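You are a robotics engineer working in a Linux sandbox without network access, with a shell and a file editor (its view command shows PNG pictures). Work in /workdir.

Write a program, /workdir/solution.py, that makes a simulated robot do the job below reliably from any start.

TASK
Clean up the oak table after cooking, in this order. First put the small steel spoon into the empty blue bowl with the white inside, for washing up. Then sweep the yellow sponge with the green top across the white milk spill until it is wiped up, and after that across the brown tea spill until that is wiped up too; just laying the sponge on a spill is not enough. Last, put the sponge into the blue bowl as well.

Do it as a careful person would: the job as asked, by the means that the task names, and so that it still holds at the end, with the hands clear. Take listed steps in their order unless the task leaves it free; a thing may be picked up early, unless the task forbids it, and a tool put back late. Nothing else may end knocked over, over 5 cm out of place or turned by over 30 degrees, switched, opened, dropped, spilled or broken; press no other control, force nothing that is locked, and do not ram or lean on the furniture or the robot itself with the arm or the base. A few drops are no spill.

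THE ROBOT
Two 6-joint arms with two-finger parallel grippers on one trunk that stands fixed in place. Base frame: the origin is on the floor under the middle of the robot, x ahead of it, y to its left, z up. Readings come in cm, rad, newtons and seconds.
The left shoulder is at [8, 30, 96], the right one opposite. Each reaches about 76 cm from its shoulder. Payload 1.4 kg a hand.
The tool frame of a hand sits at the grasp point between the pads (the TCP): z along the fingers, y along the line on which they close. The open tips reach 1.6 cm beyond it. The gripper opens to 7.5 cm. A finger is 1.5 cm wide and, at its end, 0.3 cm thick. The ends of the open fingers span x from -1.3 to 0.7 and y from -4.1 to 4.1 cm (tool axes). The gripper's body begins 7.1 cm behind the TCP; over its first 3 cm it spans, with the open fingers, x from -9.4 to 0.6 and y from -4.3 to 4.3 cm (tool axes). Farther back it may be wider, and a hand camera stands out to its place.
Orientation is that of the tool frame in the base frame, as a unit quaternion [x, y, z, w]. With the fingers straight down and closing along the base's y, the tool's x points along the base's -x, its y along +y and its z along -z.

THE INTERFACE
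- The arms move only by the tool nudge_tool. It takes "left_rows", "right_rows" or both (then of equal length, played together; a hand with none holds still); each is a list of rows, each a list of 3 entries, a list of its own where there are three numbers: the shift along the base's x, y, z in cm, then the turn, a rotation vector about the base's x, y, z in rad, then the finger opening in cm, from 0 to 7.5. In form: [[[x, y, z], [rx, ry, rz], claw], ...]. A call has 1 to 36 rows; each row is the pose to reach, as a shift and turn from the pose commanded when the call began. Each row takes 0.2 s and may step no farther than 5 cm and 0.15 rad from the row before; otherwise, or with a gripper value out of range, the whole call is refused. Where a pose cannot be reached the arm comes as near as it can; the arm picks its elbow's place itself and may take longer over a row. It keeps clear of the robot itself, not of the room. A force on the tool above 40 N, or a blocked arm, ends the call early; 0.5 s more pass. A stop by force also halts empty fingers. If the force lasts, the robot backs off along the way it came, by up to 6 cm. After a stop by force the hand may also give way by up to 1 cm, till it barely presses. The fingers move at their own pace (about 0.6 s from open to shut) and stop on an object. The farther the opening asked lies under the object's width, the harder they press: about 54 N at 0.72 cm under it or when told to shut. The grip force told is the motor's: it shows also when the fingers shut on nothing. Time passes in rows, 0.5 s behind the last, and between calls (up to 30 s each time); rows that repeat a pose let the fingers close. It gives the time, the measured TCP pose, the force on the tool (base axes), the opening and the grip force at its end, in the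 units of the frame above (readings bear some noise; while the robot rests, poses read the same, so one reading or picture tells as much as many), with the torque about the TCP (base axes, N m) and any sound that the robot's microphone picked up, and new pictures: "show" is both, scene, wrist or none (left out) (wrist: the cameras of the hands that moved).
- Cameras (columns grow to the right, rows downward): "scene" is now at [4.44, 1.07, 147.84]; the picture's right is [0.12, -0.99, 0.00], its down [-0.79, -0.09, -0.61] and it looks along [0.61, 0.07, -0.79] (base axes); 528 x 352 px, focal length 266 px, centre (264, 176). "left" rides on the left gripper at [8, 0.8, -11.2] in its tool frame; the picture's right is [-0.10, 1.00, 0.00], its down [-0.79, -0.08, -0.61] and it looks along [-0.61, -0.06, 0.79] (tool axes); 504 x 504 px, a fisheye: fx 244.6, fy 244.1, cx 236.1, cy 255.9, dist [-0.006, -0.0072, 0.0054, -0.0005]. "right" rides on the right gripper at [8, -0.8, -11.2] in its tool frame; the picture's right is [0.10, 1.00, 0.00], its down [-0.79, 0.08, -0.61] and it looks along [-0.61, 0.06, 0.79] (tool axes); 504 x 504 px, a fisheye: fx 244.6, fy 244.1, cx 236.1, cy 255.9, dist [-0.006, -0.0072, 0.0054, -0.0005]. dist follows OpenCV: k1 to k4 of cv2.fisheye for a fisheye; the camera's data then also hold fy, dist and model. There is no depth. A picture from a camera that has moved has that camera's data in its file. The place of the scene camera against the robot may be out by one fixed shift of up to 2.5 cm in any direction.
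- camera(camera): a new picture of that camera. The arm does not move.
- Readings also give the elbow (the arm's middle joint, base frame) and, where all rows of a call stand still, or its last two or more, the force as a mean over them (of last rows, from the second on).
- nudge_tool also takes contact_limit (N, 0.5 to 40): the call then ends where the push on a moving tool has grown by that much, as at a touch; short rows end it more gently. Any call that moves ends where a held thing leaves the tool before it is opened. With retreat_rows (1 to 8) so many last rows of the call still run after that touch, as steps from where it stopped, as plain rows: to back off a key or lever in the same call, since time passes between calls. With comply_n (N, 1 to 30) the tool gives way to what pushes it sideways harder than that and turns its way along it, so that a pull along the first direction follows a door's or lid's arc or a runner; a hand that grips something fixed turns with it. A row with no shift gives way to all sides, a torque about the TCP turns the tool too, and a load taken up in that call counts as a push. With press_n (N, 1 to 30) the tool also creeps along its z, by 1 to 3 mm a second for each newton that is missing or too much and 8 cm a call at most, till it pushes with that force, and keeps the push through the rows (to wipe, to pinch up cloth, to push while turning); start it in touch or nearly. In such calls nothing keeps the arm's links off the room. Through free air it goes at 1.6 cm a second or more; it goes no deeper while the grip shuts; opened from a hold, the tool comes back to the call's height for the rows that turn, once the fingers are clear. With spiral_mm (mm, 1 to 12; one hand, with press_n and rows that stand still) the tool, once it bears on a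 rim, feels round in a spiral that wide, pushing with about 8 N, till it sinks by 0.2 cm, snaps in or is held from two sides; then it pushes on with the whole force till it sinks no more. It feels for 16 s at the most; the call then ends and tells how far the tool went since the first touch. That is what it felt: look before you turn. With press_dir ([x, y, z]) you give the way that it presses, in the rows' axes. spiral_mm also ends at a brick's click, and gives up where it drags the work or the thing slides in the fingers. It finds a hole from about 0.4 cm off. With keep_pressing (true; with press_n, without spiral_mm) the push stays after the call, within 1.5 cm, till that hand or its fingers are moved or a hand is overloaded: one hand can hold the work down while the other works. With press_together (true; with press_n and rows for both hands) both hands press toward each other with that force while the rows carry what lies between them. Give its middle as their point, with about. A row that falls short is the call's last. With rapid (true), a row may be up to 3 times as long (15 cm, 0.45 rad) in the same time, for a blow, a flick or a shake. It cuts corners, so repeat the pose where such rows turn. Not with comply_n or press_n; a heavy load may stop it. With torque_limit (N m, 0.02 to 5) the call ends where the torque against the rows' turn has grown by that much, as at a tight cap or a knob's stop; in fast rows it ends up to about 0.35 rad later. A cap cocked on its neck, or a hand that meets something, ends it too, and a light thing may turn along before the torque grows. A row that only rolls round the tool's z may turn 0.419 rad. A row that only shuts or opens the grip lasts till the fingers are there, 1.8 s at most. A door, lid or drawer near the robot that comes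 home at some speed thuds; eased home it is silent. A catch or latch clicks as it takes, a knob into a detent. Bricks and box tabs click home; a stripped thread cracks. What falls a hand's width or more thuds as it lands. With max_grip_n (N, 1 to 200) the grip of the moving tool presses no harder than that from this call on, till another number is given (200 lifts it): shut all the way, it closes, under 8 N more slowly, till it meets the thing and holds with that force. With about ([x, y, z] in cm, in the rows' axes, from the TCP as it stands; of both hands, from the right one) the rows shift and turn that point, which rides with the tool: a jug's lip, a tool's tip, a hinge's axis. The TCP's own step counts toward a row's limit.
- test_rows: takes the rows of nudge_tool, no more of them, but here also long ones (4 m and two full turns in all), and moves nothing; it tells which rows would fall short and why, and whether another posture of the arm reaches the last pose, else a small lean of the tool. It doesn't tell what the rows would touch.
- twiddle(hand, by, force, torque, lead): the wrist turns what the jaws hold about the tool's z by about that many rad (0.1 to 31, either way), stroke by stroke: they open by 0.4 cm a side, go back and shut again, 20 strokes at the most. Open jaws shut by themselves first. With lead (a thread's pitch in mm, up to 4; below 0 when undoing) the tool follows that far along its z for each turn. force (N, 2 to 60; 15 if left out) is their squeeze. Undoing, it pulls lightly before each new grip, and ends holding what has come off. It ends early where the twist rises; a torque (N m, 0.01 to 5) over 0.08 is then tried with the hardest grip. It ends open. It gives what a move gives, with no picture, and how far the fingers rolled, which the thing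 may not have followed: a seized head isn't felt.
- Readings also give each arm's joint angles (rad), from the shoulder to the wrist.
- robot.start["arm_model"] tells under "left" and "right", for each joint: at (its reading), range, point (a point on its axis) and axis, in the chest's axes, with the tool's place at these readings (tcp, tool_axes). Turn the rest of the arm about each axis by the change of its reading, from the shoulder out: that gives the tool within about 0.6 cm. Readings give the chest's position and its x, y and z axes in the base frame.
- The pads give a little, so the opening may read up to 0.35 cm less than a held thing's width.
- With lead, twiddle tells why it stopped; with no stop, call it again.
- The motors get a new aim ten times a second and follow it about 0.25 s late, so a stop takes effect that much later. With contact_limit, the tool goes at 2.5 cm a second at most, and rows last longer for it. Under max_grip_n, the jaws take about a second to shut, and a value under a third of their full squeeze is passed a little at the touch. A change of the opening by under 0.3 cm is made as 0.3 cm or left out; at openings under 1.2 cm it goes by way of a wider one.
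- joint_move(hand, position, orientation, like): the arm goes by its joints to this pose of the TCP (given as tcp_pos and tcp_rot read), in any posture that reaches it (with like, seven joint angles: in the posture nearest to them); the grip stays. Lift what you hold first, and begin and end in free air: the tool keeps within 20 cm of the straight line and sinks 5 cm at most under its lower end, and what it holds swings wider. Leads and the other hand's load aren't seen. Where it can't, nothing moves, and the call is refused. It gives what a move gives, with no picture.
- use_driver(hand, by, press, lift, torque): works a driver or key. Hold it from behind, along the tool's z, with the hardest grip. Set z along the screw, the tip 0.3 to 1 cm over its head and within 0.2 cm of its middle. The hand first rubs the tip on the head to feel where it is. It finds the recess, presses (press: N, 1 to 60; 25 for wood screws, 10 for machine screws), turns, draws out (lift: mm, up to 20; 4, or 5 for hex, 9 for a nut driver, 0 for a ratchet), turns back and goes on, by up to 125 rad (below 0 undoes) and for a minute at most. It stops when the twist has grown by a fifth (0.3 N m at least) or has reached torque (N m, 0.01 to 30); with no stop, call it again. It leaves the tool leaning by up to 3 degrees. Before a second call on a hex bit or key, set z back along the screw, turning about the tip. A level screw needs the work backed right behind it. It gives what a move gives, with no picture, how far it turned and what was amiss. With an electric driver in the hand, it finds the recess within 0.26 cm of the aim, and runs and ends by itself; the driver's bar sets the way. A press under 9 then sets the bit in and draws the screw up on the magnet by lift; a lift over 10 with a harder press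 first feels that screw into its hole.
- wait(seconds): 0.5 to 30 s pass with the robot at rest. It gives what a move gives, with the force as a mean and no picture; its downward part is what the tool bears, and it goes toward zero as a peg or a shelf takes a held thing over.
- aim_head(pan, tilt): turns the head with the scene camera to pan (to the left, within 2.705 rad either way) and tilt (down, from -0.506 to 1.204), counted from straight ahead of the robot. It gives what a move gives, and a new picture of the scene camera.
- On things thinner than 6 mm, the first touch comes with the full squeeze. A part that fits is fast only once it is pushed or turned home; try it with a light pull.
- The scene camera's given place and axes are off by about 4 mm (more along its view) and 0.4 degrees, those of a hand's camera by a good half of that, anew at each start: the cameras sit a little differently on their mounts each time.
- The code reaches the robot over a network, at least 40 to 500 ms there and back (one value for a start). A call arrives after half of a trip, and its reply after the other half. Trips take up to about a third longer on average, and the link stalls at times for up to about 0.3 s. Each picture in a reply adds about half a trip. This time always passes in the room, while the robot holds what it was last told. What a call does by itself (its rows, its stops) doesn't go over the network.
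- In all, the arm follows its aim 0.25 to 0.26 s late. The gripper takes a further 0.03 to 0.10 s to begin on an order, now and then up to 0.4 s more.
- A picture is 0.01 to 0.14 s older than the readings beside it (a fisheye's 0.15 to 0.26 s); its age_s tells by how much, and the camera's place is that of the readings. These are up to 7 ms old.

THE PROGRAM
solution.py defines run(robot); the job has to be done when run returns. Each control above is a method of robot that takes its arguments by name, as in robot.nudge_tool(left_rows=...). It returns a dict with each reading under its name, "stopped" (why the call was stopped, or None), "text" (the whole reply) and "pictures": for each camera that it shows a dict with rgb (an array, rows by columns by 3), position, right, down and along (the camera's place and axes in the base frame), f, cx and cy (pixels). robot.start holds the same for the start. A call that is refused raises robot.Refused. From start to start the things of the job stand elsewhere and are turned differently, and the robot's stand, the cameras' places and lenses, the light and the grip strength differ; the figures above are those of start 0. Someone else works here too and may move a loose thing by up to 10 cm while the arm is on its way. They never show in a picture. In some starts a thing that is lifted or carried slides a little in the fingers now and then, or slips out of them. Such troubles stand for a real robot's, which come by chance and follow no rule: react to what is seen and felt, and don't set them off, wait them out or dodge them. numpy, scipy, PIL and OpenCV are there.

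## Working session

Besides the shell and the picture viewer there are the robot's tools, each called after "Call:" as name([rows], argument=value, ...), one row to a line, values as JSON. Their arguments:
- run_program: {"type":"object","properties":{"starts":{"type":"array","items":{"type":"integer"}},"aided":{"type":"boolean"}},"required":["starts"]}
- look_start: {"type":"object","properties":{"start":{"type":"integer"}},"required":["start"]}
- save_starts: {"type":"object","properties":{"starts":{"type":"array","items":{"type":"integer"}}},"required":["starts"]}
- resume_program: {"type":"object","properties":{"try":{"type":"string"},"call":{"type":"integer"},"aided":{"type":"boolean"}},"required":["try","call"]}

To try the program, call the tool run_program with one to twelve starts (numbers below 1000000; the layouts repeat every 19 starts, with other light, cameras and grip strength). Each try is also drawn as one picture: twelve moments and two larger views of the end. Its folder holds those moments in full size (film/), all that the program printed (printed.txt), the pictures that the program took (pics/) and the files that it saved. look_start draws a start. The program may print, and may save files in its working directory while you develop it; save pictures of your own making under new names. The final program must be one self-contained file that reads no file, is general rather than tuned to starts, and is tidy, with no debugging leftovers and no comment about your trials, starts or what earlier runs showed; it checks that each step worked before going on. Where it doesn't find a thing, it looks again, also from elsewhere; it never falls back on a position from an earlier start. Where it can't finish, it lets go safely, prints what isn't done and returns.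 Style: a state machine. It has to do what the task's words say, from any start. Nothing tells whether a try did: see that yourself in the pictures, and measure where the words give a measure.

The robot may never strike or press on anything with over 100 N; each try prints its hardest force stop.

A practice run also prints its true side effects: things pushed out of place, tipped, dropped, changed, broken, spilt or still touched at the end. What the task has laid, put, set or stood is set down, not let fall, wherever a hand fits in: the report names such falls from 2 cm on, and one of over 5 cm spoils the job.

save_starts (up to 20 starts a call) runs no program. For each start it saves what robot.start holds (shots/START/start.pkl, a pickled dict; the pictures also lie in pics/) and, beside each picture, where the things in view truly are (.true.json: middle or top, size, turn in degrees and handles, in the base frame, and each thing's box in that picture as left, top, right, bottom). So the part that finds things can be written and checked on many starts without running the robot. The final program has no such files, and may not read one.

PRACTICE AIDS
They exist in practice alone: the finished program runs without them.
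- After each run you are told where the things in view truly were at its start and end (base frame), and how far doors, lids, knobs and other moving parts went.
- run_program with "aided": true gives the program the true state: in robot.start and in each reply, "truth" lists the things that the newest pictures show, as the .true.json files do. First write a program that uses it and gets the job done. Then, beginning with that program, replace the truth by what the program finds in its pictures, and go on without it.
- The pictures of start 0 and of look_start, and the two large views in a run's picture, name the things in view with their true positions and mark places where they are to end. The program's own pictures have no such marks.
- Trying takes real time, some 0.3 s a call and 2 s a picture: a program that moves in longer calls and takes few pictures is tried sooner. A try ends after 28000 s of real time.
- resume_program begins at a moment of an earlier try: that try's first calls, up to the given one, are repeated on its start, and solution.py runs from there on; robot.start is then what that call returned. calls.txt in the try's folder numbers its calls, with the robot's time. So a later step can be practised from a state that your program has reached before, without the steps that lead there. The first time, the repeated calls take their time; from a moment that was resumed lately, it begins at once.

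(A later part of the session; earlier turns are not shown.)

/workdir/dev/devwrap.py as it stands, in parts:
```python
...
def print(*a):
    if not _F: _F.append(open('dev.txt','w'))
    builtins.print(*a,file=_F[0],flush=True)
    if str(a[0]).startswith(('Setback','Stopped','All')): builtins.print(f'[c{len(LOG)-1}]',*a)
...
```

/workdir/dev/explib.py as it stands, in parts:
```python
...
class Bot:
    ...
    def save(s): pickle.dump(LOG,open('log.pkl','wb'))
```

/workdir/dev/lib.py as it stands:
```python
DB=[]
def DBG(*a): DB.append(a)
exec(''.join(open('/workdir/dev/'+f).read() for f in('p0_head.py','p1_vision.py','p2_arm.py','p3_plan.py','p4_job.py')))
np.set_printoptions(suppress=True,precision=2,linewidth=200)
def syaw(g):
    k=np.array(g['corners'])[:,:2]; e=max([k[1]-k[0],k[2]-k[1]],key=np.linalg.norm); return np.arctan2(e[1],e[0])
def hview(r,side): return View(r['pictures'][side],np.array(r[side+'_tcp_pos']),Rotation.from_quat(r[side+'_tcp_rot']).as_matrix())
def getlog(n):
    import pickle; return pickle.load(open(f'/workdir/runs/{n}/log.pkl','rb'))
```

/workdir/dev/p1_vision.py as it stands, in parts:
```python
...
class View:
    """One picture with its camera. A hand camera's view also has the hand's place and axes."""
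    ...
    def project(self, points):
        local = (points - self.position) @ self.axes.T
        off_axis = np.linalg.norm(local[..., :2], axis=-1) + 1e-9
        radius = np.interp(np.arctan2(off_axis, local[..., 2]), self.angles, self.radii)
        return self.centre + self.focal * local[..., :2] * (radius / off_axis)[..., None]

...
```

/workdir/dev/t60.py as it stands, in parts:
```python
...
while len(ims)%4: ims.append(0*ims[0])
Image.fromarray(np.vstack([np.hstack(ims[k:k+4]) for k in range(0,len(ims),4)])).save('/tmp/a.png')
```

Call:
run_program(starts=[112,107,105,96,91,85,74,75,209,232,100,102], aided=true)

```text
start 112: the program ran to its end; ended at 346 s after 154 calls; force stops 0; side effects: sponge was laid on the spill, not wiped over it; picture: runs/049_start112/film.png
truly, at the start (base frame, cm): steel spice spoon middle [62.1, -11.0, 85.6], turned -2.0 degrees; cereal bowl middle [49.2, -25.5, 88.4], turned -9.0 degrees; sponge middle [40.8, 3.7, 86.6]; salt cup middle [70.6, 40.2, 86.8], turned -90.0 degrees; red chilli powder cup middle [74.0, 33.3, 86.8], turned -90.0 degrees; round steel masala box middle [76.1, 39.3, 86.7], turned -90.0 degrees; turmeric cup middle [74.8, 46.1, 86.8], turned -90.0 degrees; coriander powder cup middle [80.7, 34.6, 86.8], turned -90.0 degrees; dry mango powder cup middle [80.6, 42.0, 86.8], turned -90.0 degrees
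truly, at the end (base frame, cm): steel spice spoon middle [46.7, -6.9, 85.6], turned 1.0 degrees; cereal bowl middle [49.2, -25.5, 88.4], turned -9.0 degrees; sponge middle [40.8, 3.7, 86.6]; long dried red chilli middle [78.9, -26.5, 85.5], turned -90.0 degrees; boiled round knobbed arbi middle [87.5, 4.2, 88.4]; leaf-shaped steel bowl middle [88.0, 4.8, 87.6], turned -90.0 degrees; boiled pear-shaped arbi middle [89.1, 1.8, 86.7]
[c74] Setback 3 0.3 200 the spoon slipped out of the right hand

start 107: the program ran to its end; ended at 338 s after 161 calls; force stops 0; side effects: sponge was laid on the spill, not wiped over it; picture: runs/049_start107/film.png
truly, at the start (base frame, cm): steel spice spoon middle [40.0, -13.1, 85.6], turned 153.0 degrees; cereal bowl middle [48.2, -33.6, 88.4], turned -63.0 degrees; sponge middle [39.6, 3.4, 86.6]; salt cup middle [60.6, 35.2, 86.8], turned -90.0 degrees; red chilli powder cup middle [64.0, 28.3, 86.8], turned -90.0 degrees; round steel masala box middle [66.1, 34.3, 86.7], turned -90.0 degrees; turmeric cup middle [64.8, 41.1, 86.8], turned -90.0 degrees; coriander powder cup middle [70.7, 29.6, 86.8], turned -90.0 degrees; dry mango powder cup middle [70.6, 37.0, 86.8], turned -90.0 degrees; long dried red chilli middle [68.9, -31.5, 85.5], turned -90.0 degrees; wooden tikki presser middle [63.0, -53.5, 90.8], turned -90.0 degrees; hob's higher key middle [75.0, 52.5, 90.8], slid to -0.0 (shut 0.0, open 0.2); hob's lower key middle [75.0, 57.5, 90.8], slid to -0.0 (shut 0.0, open 0.2)
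truly, at the end (base frame, cm): steel spice spoon middle [36.9, -11.5, 85.6], turned 142.0 degrees; cereal bowl middle [48.2, -33.6, 88.4], turned -63.0 degrees; sponge middle [39.6, 3.4, 86.6]; long dried red chilli middle [68.9, -31.5, 85.5], turned -90.0 degrees; salt cup middle [60.6, 35.2, 86.8], turned -90.0 degrees; turmeric cup middle [64.8, 41.1, 86.8], turned -90.0 degrees; boiled round knobbed arbi middle [77.5, -0.8, 88.4]; leaf-shaped steel bowl middle [78.0, -0.2, 87.6], turned -90.0 degrees; boiled pear-shaped arbi middle [79.1, -3.2, 86.7]; red chilli powder cup middle [64.0, 28.3, 86.8], turned -90.0 degrees; round steel masala box middle [66.1, 34.3, 86.7], turned -90.0 degrees; boiled long tapered arbi middle [79.6, 1.0, 86.5]
truly, parts that move: hob's higher key slides from 0 (shut) to 2 (open) mm: -0 at the start, -0 to -0 on the way, -0 at the end; hob's lower key slides from 0 (shut) to 2 (open) mm: -0 at the start, -0 to -0 on the way, -0 at the end
[c138] Setback 6 2.3 25 the spoon slipped out of the right hand

start 105: the program ran to its end; ended at 291 s after 96 calls; force stops 0; side effects: sponge was laid on the spill, not wiped over it; picture: runs/049_start105/film.png
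truly, at the start (base frame, cm): steel spice spoon middle [34.8, -5.5, 85.6], turned 153.0 degrees; cereal bowl middle [47.7, -29.1, 88.4], turned -7.0 degrees; sponge middle [37.8, 17.4, 86.6]; red chilli powder cup middle [64.0, 38.3, 86.8], turned -90.0 degrees; salt cup middle [60.6, 45.2, 86.8], turned -90.0 degrees; round steel masala box middle [66.1, 44.3, 86.7], turned -90.0 degrees; coriander powder cup middle [70.7, 39.6, 86.8], turned -90.0 degrees; turmeric cup middle [64.8, 51.1, 86.8], turned -90.0 degrees; wooden tikki presser middle [63.0, -43.5, 90.8], turned -90.0 degrees; dry mango powder cup middle [70.6, 47.0, 86.8], turned -90.0 degrees; long dried red chilli middle [68.9, -21.5, 85.5], turned -90.0 degrees; boiled round knobbed arbi middle [77.5, 9.2, 88.4]; leaf-shaped steel bowl middle [78.0, 9.8, 87.6], turned -90.0 degrees; boiled oval cream arbi middle [80.3, 13.4, 87.1]; boiled long tapered arbi middle [79.6, 11.0, 86.5]
truly, at the end (base frame, cm): steel spice spoon middle [34.9, -5.6, 85.6], turned 149.0 degrees; cereal bowl middle [47.7, -29.1, 88.4], turned -7.0 degrees; sponge middle [37.8, 17.4, 86.6]; salt cup middle [60.6, 45.2, 86.8], turned -90.0 degrees; long dried red chilli middle [68.9, -21.5, 85.5], turned -90.0 degrees; red chilli powder cup middle [64.0, 38.3, 86.8], turned -90.0 degrees; turmeric cup middle [64.8, 51.1, 86.8], turned -90.0 degrees; round steel masala box middle [66.1, 44.3, 86.7], turned -90.0 degrees
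[c17] Setback 0 2.3 25 the spoon slipped out of the right hand
[c58] Setback 2 2.3 200 the spoon slipped out of the right hand
[c66] Setback 3 0.3 25 the right hand does not see the spoon
[c70] Setback 4 2.3 25 nudge_tool was refused: row 1 steps farther than a
[c79] Setback 5 0.3 200 the right hand does not see the spoon
[c83] Setback 6 2.3 200 nudge_tool was refused: row 1 steps farther than a
[c92] Setback 7 0.3 25 the right hand does not see the spoon

start 96: the program ran to its end; ended at 333 s after 161 calls; force stops 0; side effects: sponge was laid on the spill, not wiped over it; picture: runs/049_start96/film.png
truly, at the start (base frame, cm): steel spice spoon middle [42.8, -6.2, 85.6], turned -39.0 degrees; cereal bowl middle [51.2, -28.6, 88.4], turned -109.0 degrees; sponge middle [33.8, 10.6, 86.6]; salt cup middle [60.6, 40.2, 86.8], turned -90.0 degrees; red chilli powder cup middle [64.0, 33.3, 86.8], turned -90.0 degrees; round steel masala box middle [66.1, 39.3, 86.7], turned -90.0 degrees; turmeric cup middle [64.8, 46.1, 86.8], turned -90.0 degrees; coriander powder cup middle [70.7, 34.6, 86.8], turned -90.0 degrees; dry mango powder cup middle [70.6, 42.0, 86.8], turned -90.0 degrees; wooden tikki presser middle [63.0, -48.5, 90.8], turned -90.0 degrees; long dried red chilli middle [68.9, -26.5, 85.5], turned -90.0 degrees; boiled stubby yellow arbi middle [74.6, 6.2, 86.6]; boiled plump grey arbi middle [74.7, 3.4, 86.7]; hob's higher key middle [75.0, 57.5, 90.8], slid to -0.0 (shut 0.0, open 0.2)
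truly, at the end (base frame, cm): steel spice spoon middle [38.7, -9.4, 85.6], turned -14.0 degrees; cereal bowl middle [51.2, -28.6, 88.4], turned -109.0 degrees; sponge middle [33.8, 10.6, 86.6]; long dried red chilli middle [68.9, -26.5, 85.5], turned -90.0 degrees; salt cup middle [60.6, 40.2, 86.8], turned -90.0 degrees; boiled plump grey arbi middle [74.7, 3.4, 86.7]; boiled stubby yellow arbi middle [74.6, 6.2, 86.6]; turmeric cup middle [64.8, 46.1, 86.8], turned -90.0 degrees; red chilli powder cup middle [64.0, 33.3, 86.8], turned -90.0 degrees; boiled round knobbed arbi middle [77.5, 4.2, 88.4]; leaf-shaped steel bowl middle [78.0, 4.8, 87.6], turned -90.0 degrees; round steel masala box middle [66.1, 39.3, 86.7], turned -90.0 degrees; boiled pear-shaped arbi middle [79.1, 1.8, 86.7]; boiled long tapered arbi middle [79.6, 6.0, 86.5]; curled dried red chilli middle [79.3, -26.4, 85.7], turned -90.0 degrees
truly, parts that move: hob's higher key slides from 0 (shut) to 2 (open) mm: -0 at the start, -0 to -0 on the way, -0 at the end
[c118] Setback 5 0.3 200 the spoon slipped out of the right hand

start 91: the program ran to its end; ended at 413 s after 202 calls; force stops 0; side effects: sponge was laid on the spill, not wiped over it; picture: runs/049_start91/film.png
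truly, at the start (base frame, cm): steel spice spoon middle [34.2, -5.9, 85.6], turned -81.0 degrees; cereal bowl middle [59.9, -25.7, 88.4], turned 93.0 degrees; sponge middle [45.7, 21.2, 86.6]; salt cup middle [65.6, 40.2, 86.8], turned -90.0 degrees; red chilli powder cup middle [69.0, 33.3, 86.8], turned -90.0 degrees; round steel masala box middle [71.1, 39.3, 86.7], turned -90.0 degrees; wooden tikki presser middle [68.0, -48.5, 90.8], turned -90.0 degrees; long dried red chilli middle [73.9, -26.5, 85.5], turned -90.0 degrees; turmeric cup middle [69.8, 46.1, 86.8], turned -90.0 degrees; coriander powder cup middle [75.7, 34.6, 86.8], turned -90.0 degrees; dry mango powder cup middle [75.6, 42.0, 86.8], turned -90.0 degrees
truly, at the end (base frame, cm): steel spice spoon middle [42.6, -8.8, 85.6], turned -80.0 degrees; cereal bowl middle [59.9, -25.7, 88.4], turned 93.0 degrees; sponge middle [45.7, 21.2, 86.6]; long dried red chilli middle [73.9, -26.5, 85.5], turned -90.0 degrees; boiled round knobbed arbi middle [82.5, 4.2, 88.4]; salt cup middle [65.6, 40.2, 86.8], turned -90.0 degrees; leaf-shaped steel bowl middle [83.0, 4.8, 87.6], turned -90.0 degrees; boiled pear-shaped arbi middle [84.1, 1.8, 86.7]; curled dried red chilli middle [84.3, -26.4, 85.7], turned -90.0 degrees; boiled long tapered arbi middle [84.6, 6.0, 86.5]; turmeric cup middle [69.8, 46.1, 86.8], turned -90.0 degrees; wooden tikki presser middle [68.0, -48.5, 90.8], turned -90.0 degrees
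[c200] Setback 7 2.3 200 the right hand missed the spoon

start 85: the program ran to its end; ended at 226 s after 78 calls; force stops 0; side effects: sponge was laid on the spill, not wiped over it; picture: runs/049_start85/film.png
truly, at the start (base frame, cm): steel spice spoon middle [34.1, -3.1, 85.6], turned -117.0 degrees; cereal bowl middle [52.0, -23.8, 88.4], turned 175.0 degrees; sponge middle [31.8, 11.8, 86.6]; red chilli powder cup middle [64.0, 38.3, 86.8], turned -90.0 degrees; salt cup middle [60.6, 45.2, 86.8], turned -90.0 degrees; round steel masala box middle [66.1, 44.3, 86.7], turned -90.0 degrees; coriander powder cup middle [70.7, 39.6, 86.8], turned -90.0 degrees; turmeric cup middle [64.8, 51.1, 86.8], turned -90.0 degrees; wooden tikki presser middle [63.0, -43.5, 90.8], turned -90.0 degrees; dry mango powder cup middle [70.6, 47.0, 86.8], turned -90.0 degrees; long dried red chilli middle [68.9, -21.5, 85.5], turned -90.0 degrees; boiled round knobbed arbi middle [77.5, 9.2, 88.4]; leaf-shaped steel bowl middle [78.0, 9.8, 87.6], turned -90.0 degrees; boiled oval cream arbi middle [80.3, 13.4, 87.1]; boiled long tapered arbi middle [79.6, 11.0, 86.5]
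truly, at the end (base frame, cm): steel spice spoon middle [29.0, -8.3, 85.3], turned -138.0 degrees; cereal bowl middle [52.0, -23.8, 88.4], turned 175.0 degrees; sponge middle [31.8, 11.8, 86.6]; salt cup middle [60.6, 45.2, 86.8], turned -90.0 degrees; red chilli powder cup middle [64.0, 38.3, 86.8], turned -90.0 degrees; turmeric cup middle [64.8, 51.1, 86.8], turned -90.0 degrees; round steel masala box middle [66.1, 44.3, 86.7], turned -90.0 degrees
[c18] Setback 0 2.3 25 the spoon slipped out of the right hand
[c24] Setback 1 0.3 200 the right hand does not see the spoon
[c32] Setback 2 2.3 200 the right hand does not see the spoon
[c42] Setback 3 0.3 25 the right hand does not see the spoon
[c50] Setback 4 2.3 25 the right hand does not see the spoon
[c60] Setback 5 0.3 200 the right hand does not see the spoon
[c68] Setback 6 2.3 200 the right hand does not see the spoon
[c76] Setback 7 0.3 25 the right hand does not see the spoon

start 74: the program ran to its end; ended at 301 s after 123 calls; force stops 0; side effects: sponge was laid on the spill, not wiped over it; picture: runs/049_start74/film.png
truly, at the start (base frame, cm): steel spice spoon middle [62.1, -11.0, 85.6], turned -2.0 degrees; cereal bowl middle [49.2, -25.5, 88.4], turned -9.0 degrees; sponge middle [40.8, 3.7, 86.6]; salt cup middle [70.6, 40.2, 86.8], turned -90.0 degrees; red chilli powder cup middle [74.0, 33.3, 86.8], turned -90.0 degrees; round steel masala box middle [76.1, 39.3, 86.7], turned -90.0 degrees; turmeric cup middle [74.8, 46.1, 86.8], turned -90.0 degrees; coriander powder cup middle [80.7, 34.6, 86.8], turned -90.0 degrees; dry mango powder cup middle [80.6, 42.0, 86.8], turned -90.0 degrees
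truly, at the end (base frame, cm): steel spice spoon middle [48.5, -10.9, 85.6], turned 13.0 degrees; cereal bowl middle [49.2, -25.5, 88.4], turned -9.0 degrees; sponge middle [40.8, 3.7, 86.6]; long dried red chilli middle [78.9, -26.5, 85.5], turned -90.0 degrees; boiled round knobbed arbi middle [87.5, 4.2, 88.4]; leaf-shaped steel bowl middle [88.0, 4.8, 87.6], turned -90.0 degrees; boiled pear-shaped arbi middle [89.1, 1.8, 86.7]; curled dried red chilli middle [89.3, -26.4, 85.7], turned -90.0 degrees; wooden tikki presser middle [73.0, -48.5, 90.8], turned -90.0 degrees
[c9] Setback 0 2.3 200 the spoon has moved
[c87] Setback 4 2.3 200 the spoon slipped out of the right hand
[c104] Setback 5 0.3 25 the spoon slipped out of the right hand
[c111] Setback 6 2.3 25 the right hand does not see the spoon
[c121] Setback 7 0.3 200 the right hand does not see the spoon

start 75: the program ran to its end; ended at 373 s after 173 calls; force stops 0; side effects: sponge was laid on the spill, not wiped over it; picture: runs/049_start75/film.png
truly, at the start (base frame, cm): steel spice spoon middle [35.1, 4.2, 85.6], turned 78.0 degrees; cereal bowl middle [46.8, -42.5, 88.4], turned -61.0 degrees; sponge middle [47.6, -5.5, 86.6]; salt cup middle [65.6, 35.2, 86.8], turned -90.0 degrees; red chilli powder cup middle [69.0, 28.3, 86.8], turned -90.0 degrees; round steel masala box middle [71.1, 34.3, 86.7], turned -90.0 degrees; turmeric cup middle [69.8, 41.1, 86.8], turned -90.0 degrees; coriander powder cup middle [75.7, 29.6, 86.8], turned -90.0 degrees; dry mango powder cup middle [75.6, 37.0, 86.8], turned -90.0 degrees; long dried red chilli middle [73.9, -31.5, 85.5], turned -90.0 degrees; wooden tikki presser middle [68.0, -53.5, 90.8], turned -90.0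 degrees
truly, at the end (base frame, cm): steel spice spoon middle [42.1, -21.0, 85.6], turned 34.0 degrees; cereal bowl middle [46.8, -42.5, 88.4], turned -61.0 degrees; sponge middle [47.6, -5.5, 86.6]; long dried red chilli middle [73.9, -31.5, 85.5], turned -90.0 degrees; salt cup middle [65.6, 35.2, 86.8], turned -90.0 degrees; wooden tikki presser middle [68.0, -53.5, 90.8], turned -90.0 degrees; boiled round knobbed arbi middle [82.5, -0.8, 88.4]; curled dried red chilli middle [84.3, -31.4, 85.7], turned -90.0 degrees; boiled pear-shaped arbi middle [84.1, -3.2, 86.7]; leaf-shaped steel bowl middle [83.0, -0.2, 87.6], turned -90.0 degrees
[c115] Setback 4 0.3 200 the right hand was stopped: stopped in row 3 (righ
[c156] Setback 6 0.3 25 the right hand missed the spoon
[c171] Setback 7 2.3 25 the right hand missed the spoon

start 209: the program ran to its end; ended at 327 s after 162 calls; force stops 0; side effects: sponge was laid on the spill, not wiped over it; picture: runs/049_start209/film.png
truly, at the start (base frame, cm): steel spice spoon middle [43.5, 3.7, 85.6], turned 16.0 degrees; cereal bowl middle [50.5, -25.2, 88.4], turned -78.0 degrees; sponge middle [48.3, 24.6, 86.6]; salt cup middle [70.6, 45.2, 86.8], turned -90.0 degrees; red chilli powder cup middle [74.0, 38.3, 86.8], turned -90.0 degrees; round steel masala box middle [76.1, 44.3, 86.7], turned -90.0 degrees; turmeric cup middle [74.8, 51.1, 86.8], turned -90.0 degrees; coriander powder cup middle [80.7, 39.6, 86.8], turned -90.0 degrees; dry mango powder cup middle [80.6, 47.0, 86.8], turned -90.0 degrees; wooden tikki presser middle [73.0, -43.5, 90.8], turned -90.0 degrees
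truly, at the end (base frame, cm): steel spice spoon middle [50.0, -8.8, 85.6], turned 26.0 degrees; cereal bowl middle [50.5, -25.2, 88.4], turned -78.0 degrees; sponge middle [48.3, 24.6, 86.6]; long dried red chilli middle [78.9, -21.5, 85.5], turned -90.0 degrees; boiled round knobbed arbi middle [87.5, 9.2, 88.4]; wooden tikki presser middle [73.0, -43.5, 90.8], turned -90.0 degrees; boiled pear-shaped arbi middle [89.1, 6.8, 86.7]; curled dried red chilli middle [89.3, -21.4, 85.7], turned -90.0 degrees; leaf-shaped steel bowl middle [88.0, 9.8, 87.6], turned -90.0 degrees; boiled long tapered arbi middle [89.6, 11.0, 86.5]

start 232: the program ran to its end; ended at 338 s after 154 calls; force stops 0; side effects: sponge was laid on the spill, not wiped over it; picture: runs/049_start232/film.png
truly, at the start (base frame, cm): steel spice spoon middle [38.1, -3.8, 85.6], turned -100.0 degrees; cereal bowl middle [51.9, -22.2, 88.4], turned -80.0 degrees; sponge middle [43.1, 15.6, 86.6]; salt cup middle [65.6, 45.2, 86.8], turned -90.0 degrees; red chilli powder cup middle [69.0, 38.3, 86.8], turned -90.0 degrees; round steel masala box middle [71.1, 44.3, 86.7], turned -90.0 degrees; turmeric cup middle [69.8, 51.1, 86.8], turned -90.0 degrees; coriander powder cup middle [75.7, 39.6, 86.8], turned -90.0 degrees; wooden tikki presser middle [68.0, -43.5, 90.8], turned -90.0 degrees; dry mango powder cup middle [75.6, 47.0, 86.8], turned -90.0 degrees; long dried red chilli middle [73.9, -21.5, 85.5], turned -90.0 degrees
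truly, at the end (base frame, cm): steel spice spoon middle [43.3, -3.0, 85.6], turned -140.0 degrees; cereal bowl middle [51.9, -22.2, 88.4], turned -80.0 degrees; sponge middle [41.9, 16.3, 86.6]; long dried red chilli middle [73.9, -21.5, 85.5], turned -90.0 degrees; boiled round knobbed arbi middle [82.5, 9.2, 88.4]; salt cup middle [65.6, 45.2, 86.8], turned -90.0 degrees; leaf-shaped steel bowl middle [83.0, 9.8, 87.6], turned -90.0 degrees; boiled pear-shaped arbi middle [84.1, 6.8, 86.7]; boiled long tapered arbi middle [84.6, 11.0, 86.5]; red chilli powder cup middle [69.0, 38.3, 86.8], turned -90.0 degrees
[c18] Setback 0 2.3 25 the spoon slipped out of the right hand
[c22] Setback 1 0.3 200 the right hand does not see the spoon
[c32] Setback 2 2.3 200 the spoon has moved

start 100: the program ran to its end; ended at 322 s after 168 calls; force stops 0; side effects: sponge was laid on the spill, not wiped over it; picture: runs/049_start100/film.png
truly, at the start (base frame, cm): steel spice spoon middle [44.3, -17.2, 85.6], turned 145.0 degrees; cereal bowl middle [58.0, -35.8, 88.4], turned -55.0 degrees; sponge middle [40.1, 5.9, 86.6]; salt cup middle [65.6, 35.2, 86.8], turned -90.0 degrees; red chilli powder cup middle [69.0, 28.3, 86.8], turned -90.0 degrees; round steel masala box middle [71.1, 34.3, 86.7], turned -90.0 degrees; turmeric cup middle [69.8, 41.1, 86.8], turned -90.0 degrees; long dried red chilli middle [73.9, -31.5, 85.5], turned -90.0 degrees; coriander powder cup middle [75.7, 29.6, 86.8], turned -90.0 degrees; dry mango powder cup middle [75.6, 37.0, 86.8], turned -90.0 degrees; wooden tikki presser middle [68.0, -53.5, 90.8], turned -90.0 degrees
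truly, at the end (base frame, cm): steel spice spoon middle [43.0, -19.1, 85.6], turned 124.0 degrees; cereal bowl middle [58.0, -35.8, 88.4], turned -55.0 degrees; sponge middle [40.1, 5.9, 86.6]; long dried red chilli middle [73.9, -31.5, 85.5], turned -90.0 degrees; salt cup middle [65.6, 35.2, 86.8], turned -90.0 degrees; wooden tikki presser middle [68.0, -53.5, 90.8], turned -90.0 degrees; boiled round knobbed arbi middle [82.5, -0.8, 88.4]
[c102] Setback 4 2.3 25 the spoon has moved

start 102: the program ran to its end; ended at 318 s after 159 calls; force stops 0; side effects: sponge was laid on the spill, not wiped over it; picture: runs/049_start102/film.png
truly, at the start (base frame, cm): steel spice spoon middle [33.6, -15.2, 85.6], turned -82.0 degrees; cereal bowl middle [49.5, -13.8, 88.4], turned 71.0 degrees; sponge middle [40.4, 10.6, 86.6]; red chilli powder cup middle [64.0, 38.3, 86.8], turned -90.0 degrees; salt cup middle [60.6, 45.2, 86.8], turned -90.0 degrees; wooden tikki presser middle [63.0, -43.5, 90.8], turned -90.0 degrees; long dried red chilli middle [68.9, -21.5, 85.5], turned -90.0 degrees; round steel masala box middle [66.1, 44.3, 86.7], turned -90.0 degrees; coriander powder cup middle [70.7, 39.6, 86.8], turned -90.0 degrees; turmeric cup middle [64.8, 51.1, 86.8], turned -90.0 degrees; dry mango powder cup middle [70.6, 47.0, 86.8], turned -90.0 degrees; curled dried red chilli middle [79.3, -21.4, 85.7], turned -90.0 degrees; round wooden board middle [68.0, -61.0, 86.0], turned -70.0 degrees; boiled round knobbed arbi middle [77.5, 9.2, 88.4]; leaf-shaped steel bowl middle [78.0, 9.8, 87.6], turned -90.0 degrees; boiled oval cream arbi middle [80.3, 13.4, 87.1]
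truly, at the end (base frame, cm): steel spice spoon middle [37.3, -27.7, 85.6], turned -121.0 degrees; cereal bowl middle [49.5, -13.8, 88.4], turned 71.0 degrees; sponge middle [40.4, 10.6, 86.6]; wooden tikki presser middle [63.0, -43.5, 90.8], turned -90.0 degrees; long dried red chilli middle [68.9, -21.5, 85.5], turned -90.0 degrees; salt cup middle [60.6, 45.2, 86.8], turned -90.0 degrees; red chilli powder cup middle [64.0, 38.3, 86.8], turned -90.0 degrees; turmeric cup middle [64.8, 51.1, 86.8], turned -90.0 degrees; round steel masala box middle [66.1, 44.3, 86.7], turned -90.0 degrees; curled dried red chilli middle [79.3, -21.4, 85.7], turned -90.0 degrees
```

```bash
cd /workdir/dev; cat > t62.py <<'E'
from lib import *
import sys,glob,re
for d in sorted(glob.glob('../runs/'+sys.argv[1])):
    n=d.split('/')[-1]; L=getlog(n)
    cyc=[l.split()[1:] for l in open(d+'/dev.txt') if l.startswith('CYCLE')]
    print(n)
    for k,c in enumerate(cyc):
        a=int(c[3]); b=int(cyc[k+1][3]) if k+1<len(cyc) else len(L); side=c[4]; out=[]; ref=None; g=None
        for i in range(a,b):
            tag,r=L[i]
            t=[x for x in r.get('truth') or [] if x['name']=='steel spice spoon']
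            if not t or side+'_opening' not in r: continue
            t=t[0]; op=r[side+'_opening']
            if tag not in('grip','carry','set_down'): 
                if ref is not None: break
                continue
            R=Rotation.from_quat(r[side+'_tcp_rot']).as_matrix(); rel=(np.array(t['centre'])-r[side+'_tcp_pos'])@R
            if op<1.6 and r[side+'_finger_force']>12 and ref is None: ref=rel; g=r[side+'_finger_force']; out.append(f"op{op}"); continue
            if ref is not None:
                if op>2: break
                e=np.linalg.norm((rel-ref)[[0,2]]); out.append(f"{e:.1f}" if op>0.05 else f"LOST(c{i})")
                if op<=0.05: break
        print('  ',c[0],c[1],c[2],'t',c[5],'l',c[6],'g',g,' '.join(out))
E
python3 t62.py '049_*'
```

```text
049_start100
   0 2.3 25 t 3.1 l 0.61 g 26.8 op1.1 0.0 0.3 0.1 0.2 0.1 0.2
   1 0.3 200 t 3.1 l 0.7 g 28.5 op0.86 0.1 0.2 0.4 0.3 0.3 0.3 0.2
   2 2.3 200 t 3.1 l 0.61 g 56.6 op1.04 0.1 0.1 0.2 0.2 0.3 0.2 0.3
   3 0.3 25 t 3.1 l 0.7 g 22.3 op0.91 0.1 0.1 0.6 0.5 0.4 0.4 0.3
   5 0.3 200 t 3.1 l 0.7 g 56.6 op0.8 0.2 0.6 0.5 0.6 0.6 0.6
   6 2.3 200 t 3.1 l 0.61 g 56.9 op1.08 0.0 0.3 0.4 0.4 0.4 0.4
   7 0.3 25 t 3.1 l 0.7 g 38.3 op0.82 0.0 0.1 0.5 0.3 0.4 0.3 0.4
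049_start102
   0 2.3 25 t 3.1 l 0.44 g 20.9 op1.17 0.0 0.1 0.1 0.1 0.1 0.1
   1 0.3 200 t 3.1 l 0.44 g 50.8 op0.85 0.1 0.0 0.1 0.1 0.2 0.1
   2 2.3 200 t 3.1 l 0.44 g 48.4 op1.15 0.1 0.1 0.1 0.1 0.2 0.1
   3 0.3 25 t 3.1 l 0.44 g 32.4 op0.83 0.0 0.1 0.2 0.2 0.2 0.2
   4 2.3 25 t 3.1 l 0.44 g 22.4 op1.22 0.1 0.1 0.1 0.1 0.1 0.1
   5 0.3 200 t 3.1 l 0.44 g 47.9 op0.83 0.1 0.2 0.2 0.2 0.2 0.3
   6 2.3 200 t 3.1 l 0.44 g 18.9 op1.14 0.0 0.0 0.2 0.1 0.0 0.0 0.1
   7 0.3 25 t 3.1 l 0.44 g 29.7 op0.82 0.1 0.1 0.1 0.1 0.1 0.2
049_start105
   0 2.3 25 t 3.1 l 0.44 g 23.1 op1.12 0.1 LOST(c17)
   1 0.3 200 t 3.1 l 0.44 g 49.7 op0.78 0.1 0.1 0.2 0.1 0.2 0.2 0.1
   2 2.3 200 t 3.1 l 0.44 g 48.4 op1.08 0.2 0.2 LOST(c58)
049_start107
   0 2.3 200 t 3.1 l 0.44 g 53.7 op1.15 0.2 0.2 0.2 0.2 0.1 0.1
   1 0.3 25 t 3.1 l 0.44 g 19.6 op0.74 0.1 0.1 0.1 0.3 0.0 0.1 0.1 0.1
   2 2.3 25 t 3.1 l 0.44 g 23.3 op1.11 0.1 0.0 0.1 0.0 0.0 0.0
   3 0.3 200 t 3.1 l 0.44 g 32.0 op0.7 0.0 0.0 0.1 0.4 0.1 0.1 0.1 0.1
   4 2.3 200 t 3.1 l 0.44 g 56.1 op1.07 0.0 0.1 0.1 0.1 0.1 0.1
   5 0.3 25 t 3.1 l 0.44 g 36.8 op0.7 0.0 0.1 0.3 0.1 0.0 0.0 0.0
   6 2.3 25 t 3.1 l 0.44 g 22.8 op1.15 0.0 LOST(c138)
   7 0.3 200 t 3.1 l 0.44 g 56.0 op0.7 0.1 0.2 0.1 0.2 0.1 0.2
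049_start112
   0 2.3 200 t 0.0 l 0.79 g 50.1 op1.22 0.1 0.0 0.2 0.3 0.2 0.2 0.2
   1 0.3 25 t 0.0 l 0.26 g 22.3 op0.92 0.0 0.1 0.2 0.2 0.2 0.2
   2 2.3 25 t 0.0 l 0.35 g 21.9 op1.24 0.0 0.2 0.3 0.2 0.2 0.2
   3 0.3 200 t 0.0 l 0.26 g 56.0 op0.87 LOST(c74)
   4 2.3 200 t 0.0 l 0.35 g 48.4 op1.22 0.1 0.2 0.1 0.2 0.1 0.1
   5 0.3 25 t 0.0 l 0.26 g 26.5 op0.92 0.0 0.1 0.1 0.1 0.1 0.1
   6 2.3 25 t 0.0 l 0.35 g 22.1 op1.24 0.0 0.2 0.2 0.2 0.1 0.1
   7 0.3 200 t 0.0 l 0.26 g 53.4 op0.92 0.2 0.0 0.2 0.3 0.2 0.2
049_start209
   0 2.3 200 t 0.0 l 0.35 g 47.6 op1.22 0.1 1.2 0.5 0.5 0.5 0.5
   1 0.3 25 t 0.0 l 0.26 g 27.5 op0.92 0.0 0.1 0.4 0.0 0.0 0.0 0.0
   2 2.3 25 t 0.0 l 0.35 g 23.3 op1.24 0.0 0.0 0.5 0.1 0.0 0.1 0.1
   3 0.3 200 t 0.0 l 0.26 g 48.7 op0.9 0.0 0.3 0.1 0.1 0.1 0.1
   4 2.3 200 t 0.0 l 0.35 g 51.9 op1.2 0.1 0.1 0.5 0.0 0.0 0.1 0.1
   5 0.3 25 t 0.0 l 0.26 g 29.1 op0.92 0.1 0.1 0.3 0.1 0.1 0.1 0.2
   6 2.3 25 t 0.0 l 0.35 g 23.0 op1.24 0.0 0.0 0.6 0.1 0.0 0.1 0.1
   7 0.3 200 t 0.0 l 0.26 g 53.9 op0.92 0.1 0.1 0.3 0.1 0.1 0.1 0.1
049_start232
   0 2.3 25 t 3.1 l 0.44 g 27.1 op1.02 0.1 0.1 LOST(c18)
   3 0.3 25 t 3.1 l 0.44 g 27.1 op0.78 0.0 0.1 0.1 0.4 0.4 0.4 0.3 0.3
   4 2.3 25 t 3.1 l 0.44 g 24.2 op1.02 0.2 0.1 0.3 0.4 0.3 0.2 0.3
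   5 0.3 200 t 3.1 l 0.53 g 53.4 op0.67 0.1 0.0 0.1 0.3 0.2 0.2 0.2 0.2
   6 2.3 200 t 3.1 l 0.44 g 53.0 op0.99 0.1 0.2 0.4 0.4 0.3 0.4 0.4
   7 0.3 25 t 3.1 l 0.53 g 24.9 op0.72 0.1 0.1 0.1 0.4 0.3 0.3 0.2 0.2
049_start74
   1 0.3 25 t 0.0 l 0.79 g None 
   2 2.3 25 t 0.0 l 0.35 g 23.6 op1.26 0.1 0.2 0.1 0.1 0.0 0.1
   3 0.3 200 t 0.0 l 0.26 g 56.8 op1.01 0.0 0.1 0.2 0.1 0.2 0.1
   4 2.3 200 t 0.0 l 0.35 g 25.9 op1.26 0.0 0.0 LOST(c87)
   5 0.3 25 t 0.0 l 0.26 g 22.2 op1.12 0.1 LOST(c104)
049_start75
   0 0.3 200 t 0.0 l 0.26 g 56.9 op0.96 0.0 0.1 0.2 0.3 0.3 0.3 0.2
   1 2.3 200 t 0.0 l 0.35 g 57.2 op1.22 0.1 0.5 0.5 0.5 0.4 0.4 0.3
   2 0.3 25 t 0.0 l 0.26 g 20.8 op0.99 0.3 0.3 0.6 0.2 0.2 0.3 0.2
   3 2.3 25 t 0.0 l 0.26 g 20.6 op1.22 0.2 0.2 0.1 0.1 0.1 0.1 0.1
   4 0.3 200 t 0.0 l 0.26 g 21.9 op1.04 0.0 0.1 1.8
   5 2.3 200 t 0.0 l 0.26 g 50.8 op1.22 0.1 0.1 0.1 0.1 0.1 0.1 0.0
   6 0.3 25 t 0.0 l 0.26 g None 
   7 2.3 25 t 0.0 l 0.26 g 20.3 op0.0 LOST(c171)
049_start85
   0 2.3 25 t 3.1 l 0.44 g 26.3 op0.98 0.0 0.0 0.1 LOST(c18)
049_start91
   0 0.3 25 t 3.1 l 0.79 g 21.6 op0.71 0.1 0.1 0.4 0.5 0.3 0.3 0.3 0.4 0.4 0.3 0.4 0.3
   1 2.3 25 t 3.1 l 0.7 g 21.9 op0.97 0.1 1.2 1.0 0.9 0.9 0.8
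   2 0.3 200 t 3.1 l 0.79 g 58.9 op0.68 0.1 0.1 0.2 0.1 0.0 0.0 0.0
   3 2.3 200 t 3.1 l 0.7 g 25.5 op0.95 0.0 0.1 0.1 1.1 0.9 0.9 0.8 0.7
   4 0.3 25 t 3.1 l 0.79 g 45.0 op0.7 0.1 0.2 0.1 0.0 0.1 0.1 0.1
   5 2.3 25 t 3.1 l 0.7 g 21.3 op1.0 0.1 0.1 1.1 1.1 1.0 1.0 0.8
   6 0.3 200 t 3.1 l 0.79 g 58.9 op0.68 0.1 0.2 0.1 0.1 0.1 0.1 0.1
   7 2.3 200 t 3.1 l 0.7 g None 
049_start96
   0 2.3 25 t 0.0 l 0.26 g 22.5 op1.26 0.1 0.0 0.1 0.1 0.2 0.1 0.1
   1 0.3 200 t 0.0 l 0.26 g 51.6 op0.94 0.1 0.1 0.3 0.1 0.1 0.1 0.1
   2 2.3 200 t 0.0 l 0.26 g 48.6 op1.22 0.0 0.1 0.1 0.0 0.1 0.1 0.1
   3 0.3 25 t 0.0 l 0.26 g 26.6 op0.96 0.0 0.1 0.3 0.1 0.1 0.1 0.1
   4 2.3 25 t 0.0 l 0.26 g 19.2 op1.24 0.1 0.1 0.1 0.1 0.1 0.1 0.1
   5 0.3 200 t 0.0 l 0.26 g 50.9 op0.94 LOST(c118)
   6 2.3 200 t 0.0 l 0.26 g 46.7 op1.2 0.1 0.1 0.1 0.0 0.1 0.1 0.0
   7 0.3 25 t 0.0 l 0.26 g 27.0 op0.96 0.1 0.1 0.2 0.1 0.1 0.1
```

```bash
cd /workdir/dev; cat > t63.py <<'E'
from lib import *
from PIL import Image
import sys
ims=[]
for a in sys.argv[1:]:
    n,c=a.split(':'); L=getlog(n); c=int(c)
    # last scene picture before, first hand picture at/before c
    sc=[L[i][1] for i in range(c+1) if 'scene' in (L[i][1].get('pictures') or {})][-1]
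    hi=[i for i in range(1,c+1) if set(L[i][1].get('pictures') or {})&{'left','right'}][-1]; r=L[hi][1]; side=list(r['pictures'])[0]
    t=[x for x in sc['truth'] if x['name']=='steel spice spoon']
    v=View(sc['pictures']['scene']); p=v.project(np.array(t[0]['centre'])).astype(int) if t else (264,176)
    crop=Image.fromarray(sc['pictures']['scene']['rgb']).crop((p[0]-63,p[1]-63,p[0]+63,p[1]+63)).resize((378,378),Image.LANCZOS)
    im=cv2.resize(r['pictures'][side]['rgb'][:380],None,fx=378/380,fy=378/380); im=np.ascontiguousarray(im[:378]); cv2.putText(im,a,(5,20),0,0.6,(255,255,0),1)
    ims.append(np.hstack([np.array(crop),im]))
while len(ims)%2: ims.append(0*ims[0])
Image.fromarray(np.vstack([np.hstack(ims[k:k+2]) for k in range(0,len(ims),2)])).save('/tmp/a.png')
E
python3 t63.py 049_start85:24 049_start85:32 049_start105:66 049_start105:79 049_start74:111 049_start232:22 049_start75:152 048_start93:9; sed -n '/c58 /,/c70 /p' ../runs/049_start105/dev.txt | cut -c1-220
```

```text
    c58 t152.4 r n8 d[-3.8  1.   7.6] -> [34.3  -5.87 96.95] h-22 l26 F[-0.1, -1.1, 0.3] j1.56 op0.0 g34.2 stopped in row 7 (right hand): the held thing left the tool; the commanded pose is now the measured one 
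Setback 2 2.3 200 the spoon slipped out of the right hand
STATE recover call 58 spoon
STATE survey call 58 spoon
    c59 t156.4 r n15 d[ -6.3 -39.1   6.5] -> [ 27.91 -45.   103.14] h-29 l17 F[-0.5, 0.7, -2.2] j1.71 op0.0 g34.6  
  # bowl score 1.0 6.8
  # changed 0.0
  # spoon score 0.63
  seen bowl [ 49.39 -28.68] 7   err [1.69 0.42] z88.4
  seen sponge [39.81 17.77] 44   err [2.01 0.37] z86.6
  seen spoon [36.54 -5.05] 328   err [1.64 0.55] z85.6
  spills {'milk': array([54.54, 18.27]), 'tea': array([58.84,  2.13])} left {'milk': [], 'tea': []} drift [-1.46 -0.48]
  hold spoon right turn 0.0 lean 15 along 0.3 skew 0.0 Hold True
STATE pick call 60 spoon
    c61 t165.8 r n20 d[ 6.5 39.9 -9.9] -> [34.52 -4.91 94.09] h-31 l15 F[0.1, -0.5, 2.0] j1.51 op7.5 g0.0  
  # spoon score 0.67
  # look spoon [35.31 -5.83] 508.75 tilt 0.27 rise 0.11 sag 0.0 misfit 0.47
  look c62 spoon moved 0.4 err [ 0.41 -0.23] z85.6
    c63 t175.9 r n32 d[ 0.5 -0.8 -1.6] -> [34.83 -5.83 92.14] h-211 l15 F[-6.4, -4.7, -2.2] j1.51 op7.5 g0.1  
    c64 t177.3 r n2 d[ 0.2  0.2 -1.2] -> [35.13 -5.6  91.19] h-211 l15 F[-3.7, -3.2, -0.5] j1.52 op7.5 g0.0  
    c65 t178.8 r n2 d[-0.1 -0.1 -1.9] -> [35.1  -5.72 89.4 ] h-211 l15 F[-1.3, -0.1, 2.2] j1.57 op7.5 g0.1  
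  # spoon score 0.66
Setback 3 0.3 25 the right hand does not see the spoon
STATE recover call 66 spoon
    c67 t185.9 r n5 d[0 0 0] -> [35.08 -5.76 89.37] h-211 l15 F[0.0, 0.5, 0.4] j1.57 op7.5 g0.0  
    c68 t188.3 r n7 d[0. 0. 6.] -> [34.98 -5.81 94.18] h-211 l16 F[0.1, 0.1, -1.3] j1.38 op7.5 g0.1  
STATE survey call 68 spoon
    c69 t193.6 r n29 d[ 0.4 -0.8  5.8] -> [ 31.59  -8.82 100.26] h-211 l15 F[-2.5, -2.0, -1.6] j1.44 op7.5 g0.0  ['right hand out of reach, approached as far as the arm can']
    c70 t195.0 r n29 d[ 6.  -4.4 -0.3] -> [ 32.26  -8.38 100.05] h-212 l15 F[-2.8, -2.1, -2.6] j1.40 op7.5 g0.0  ['right hand out of reach, approached as far as the arm can']
```

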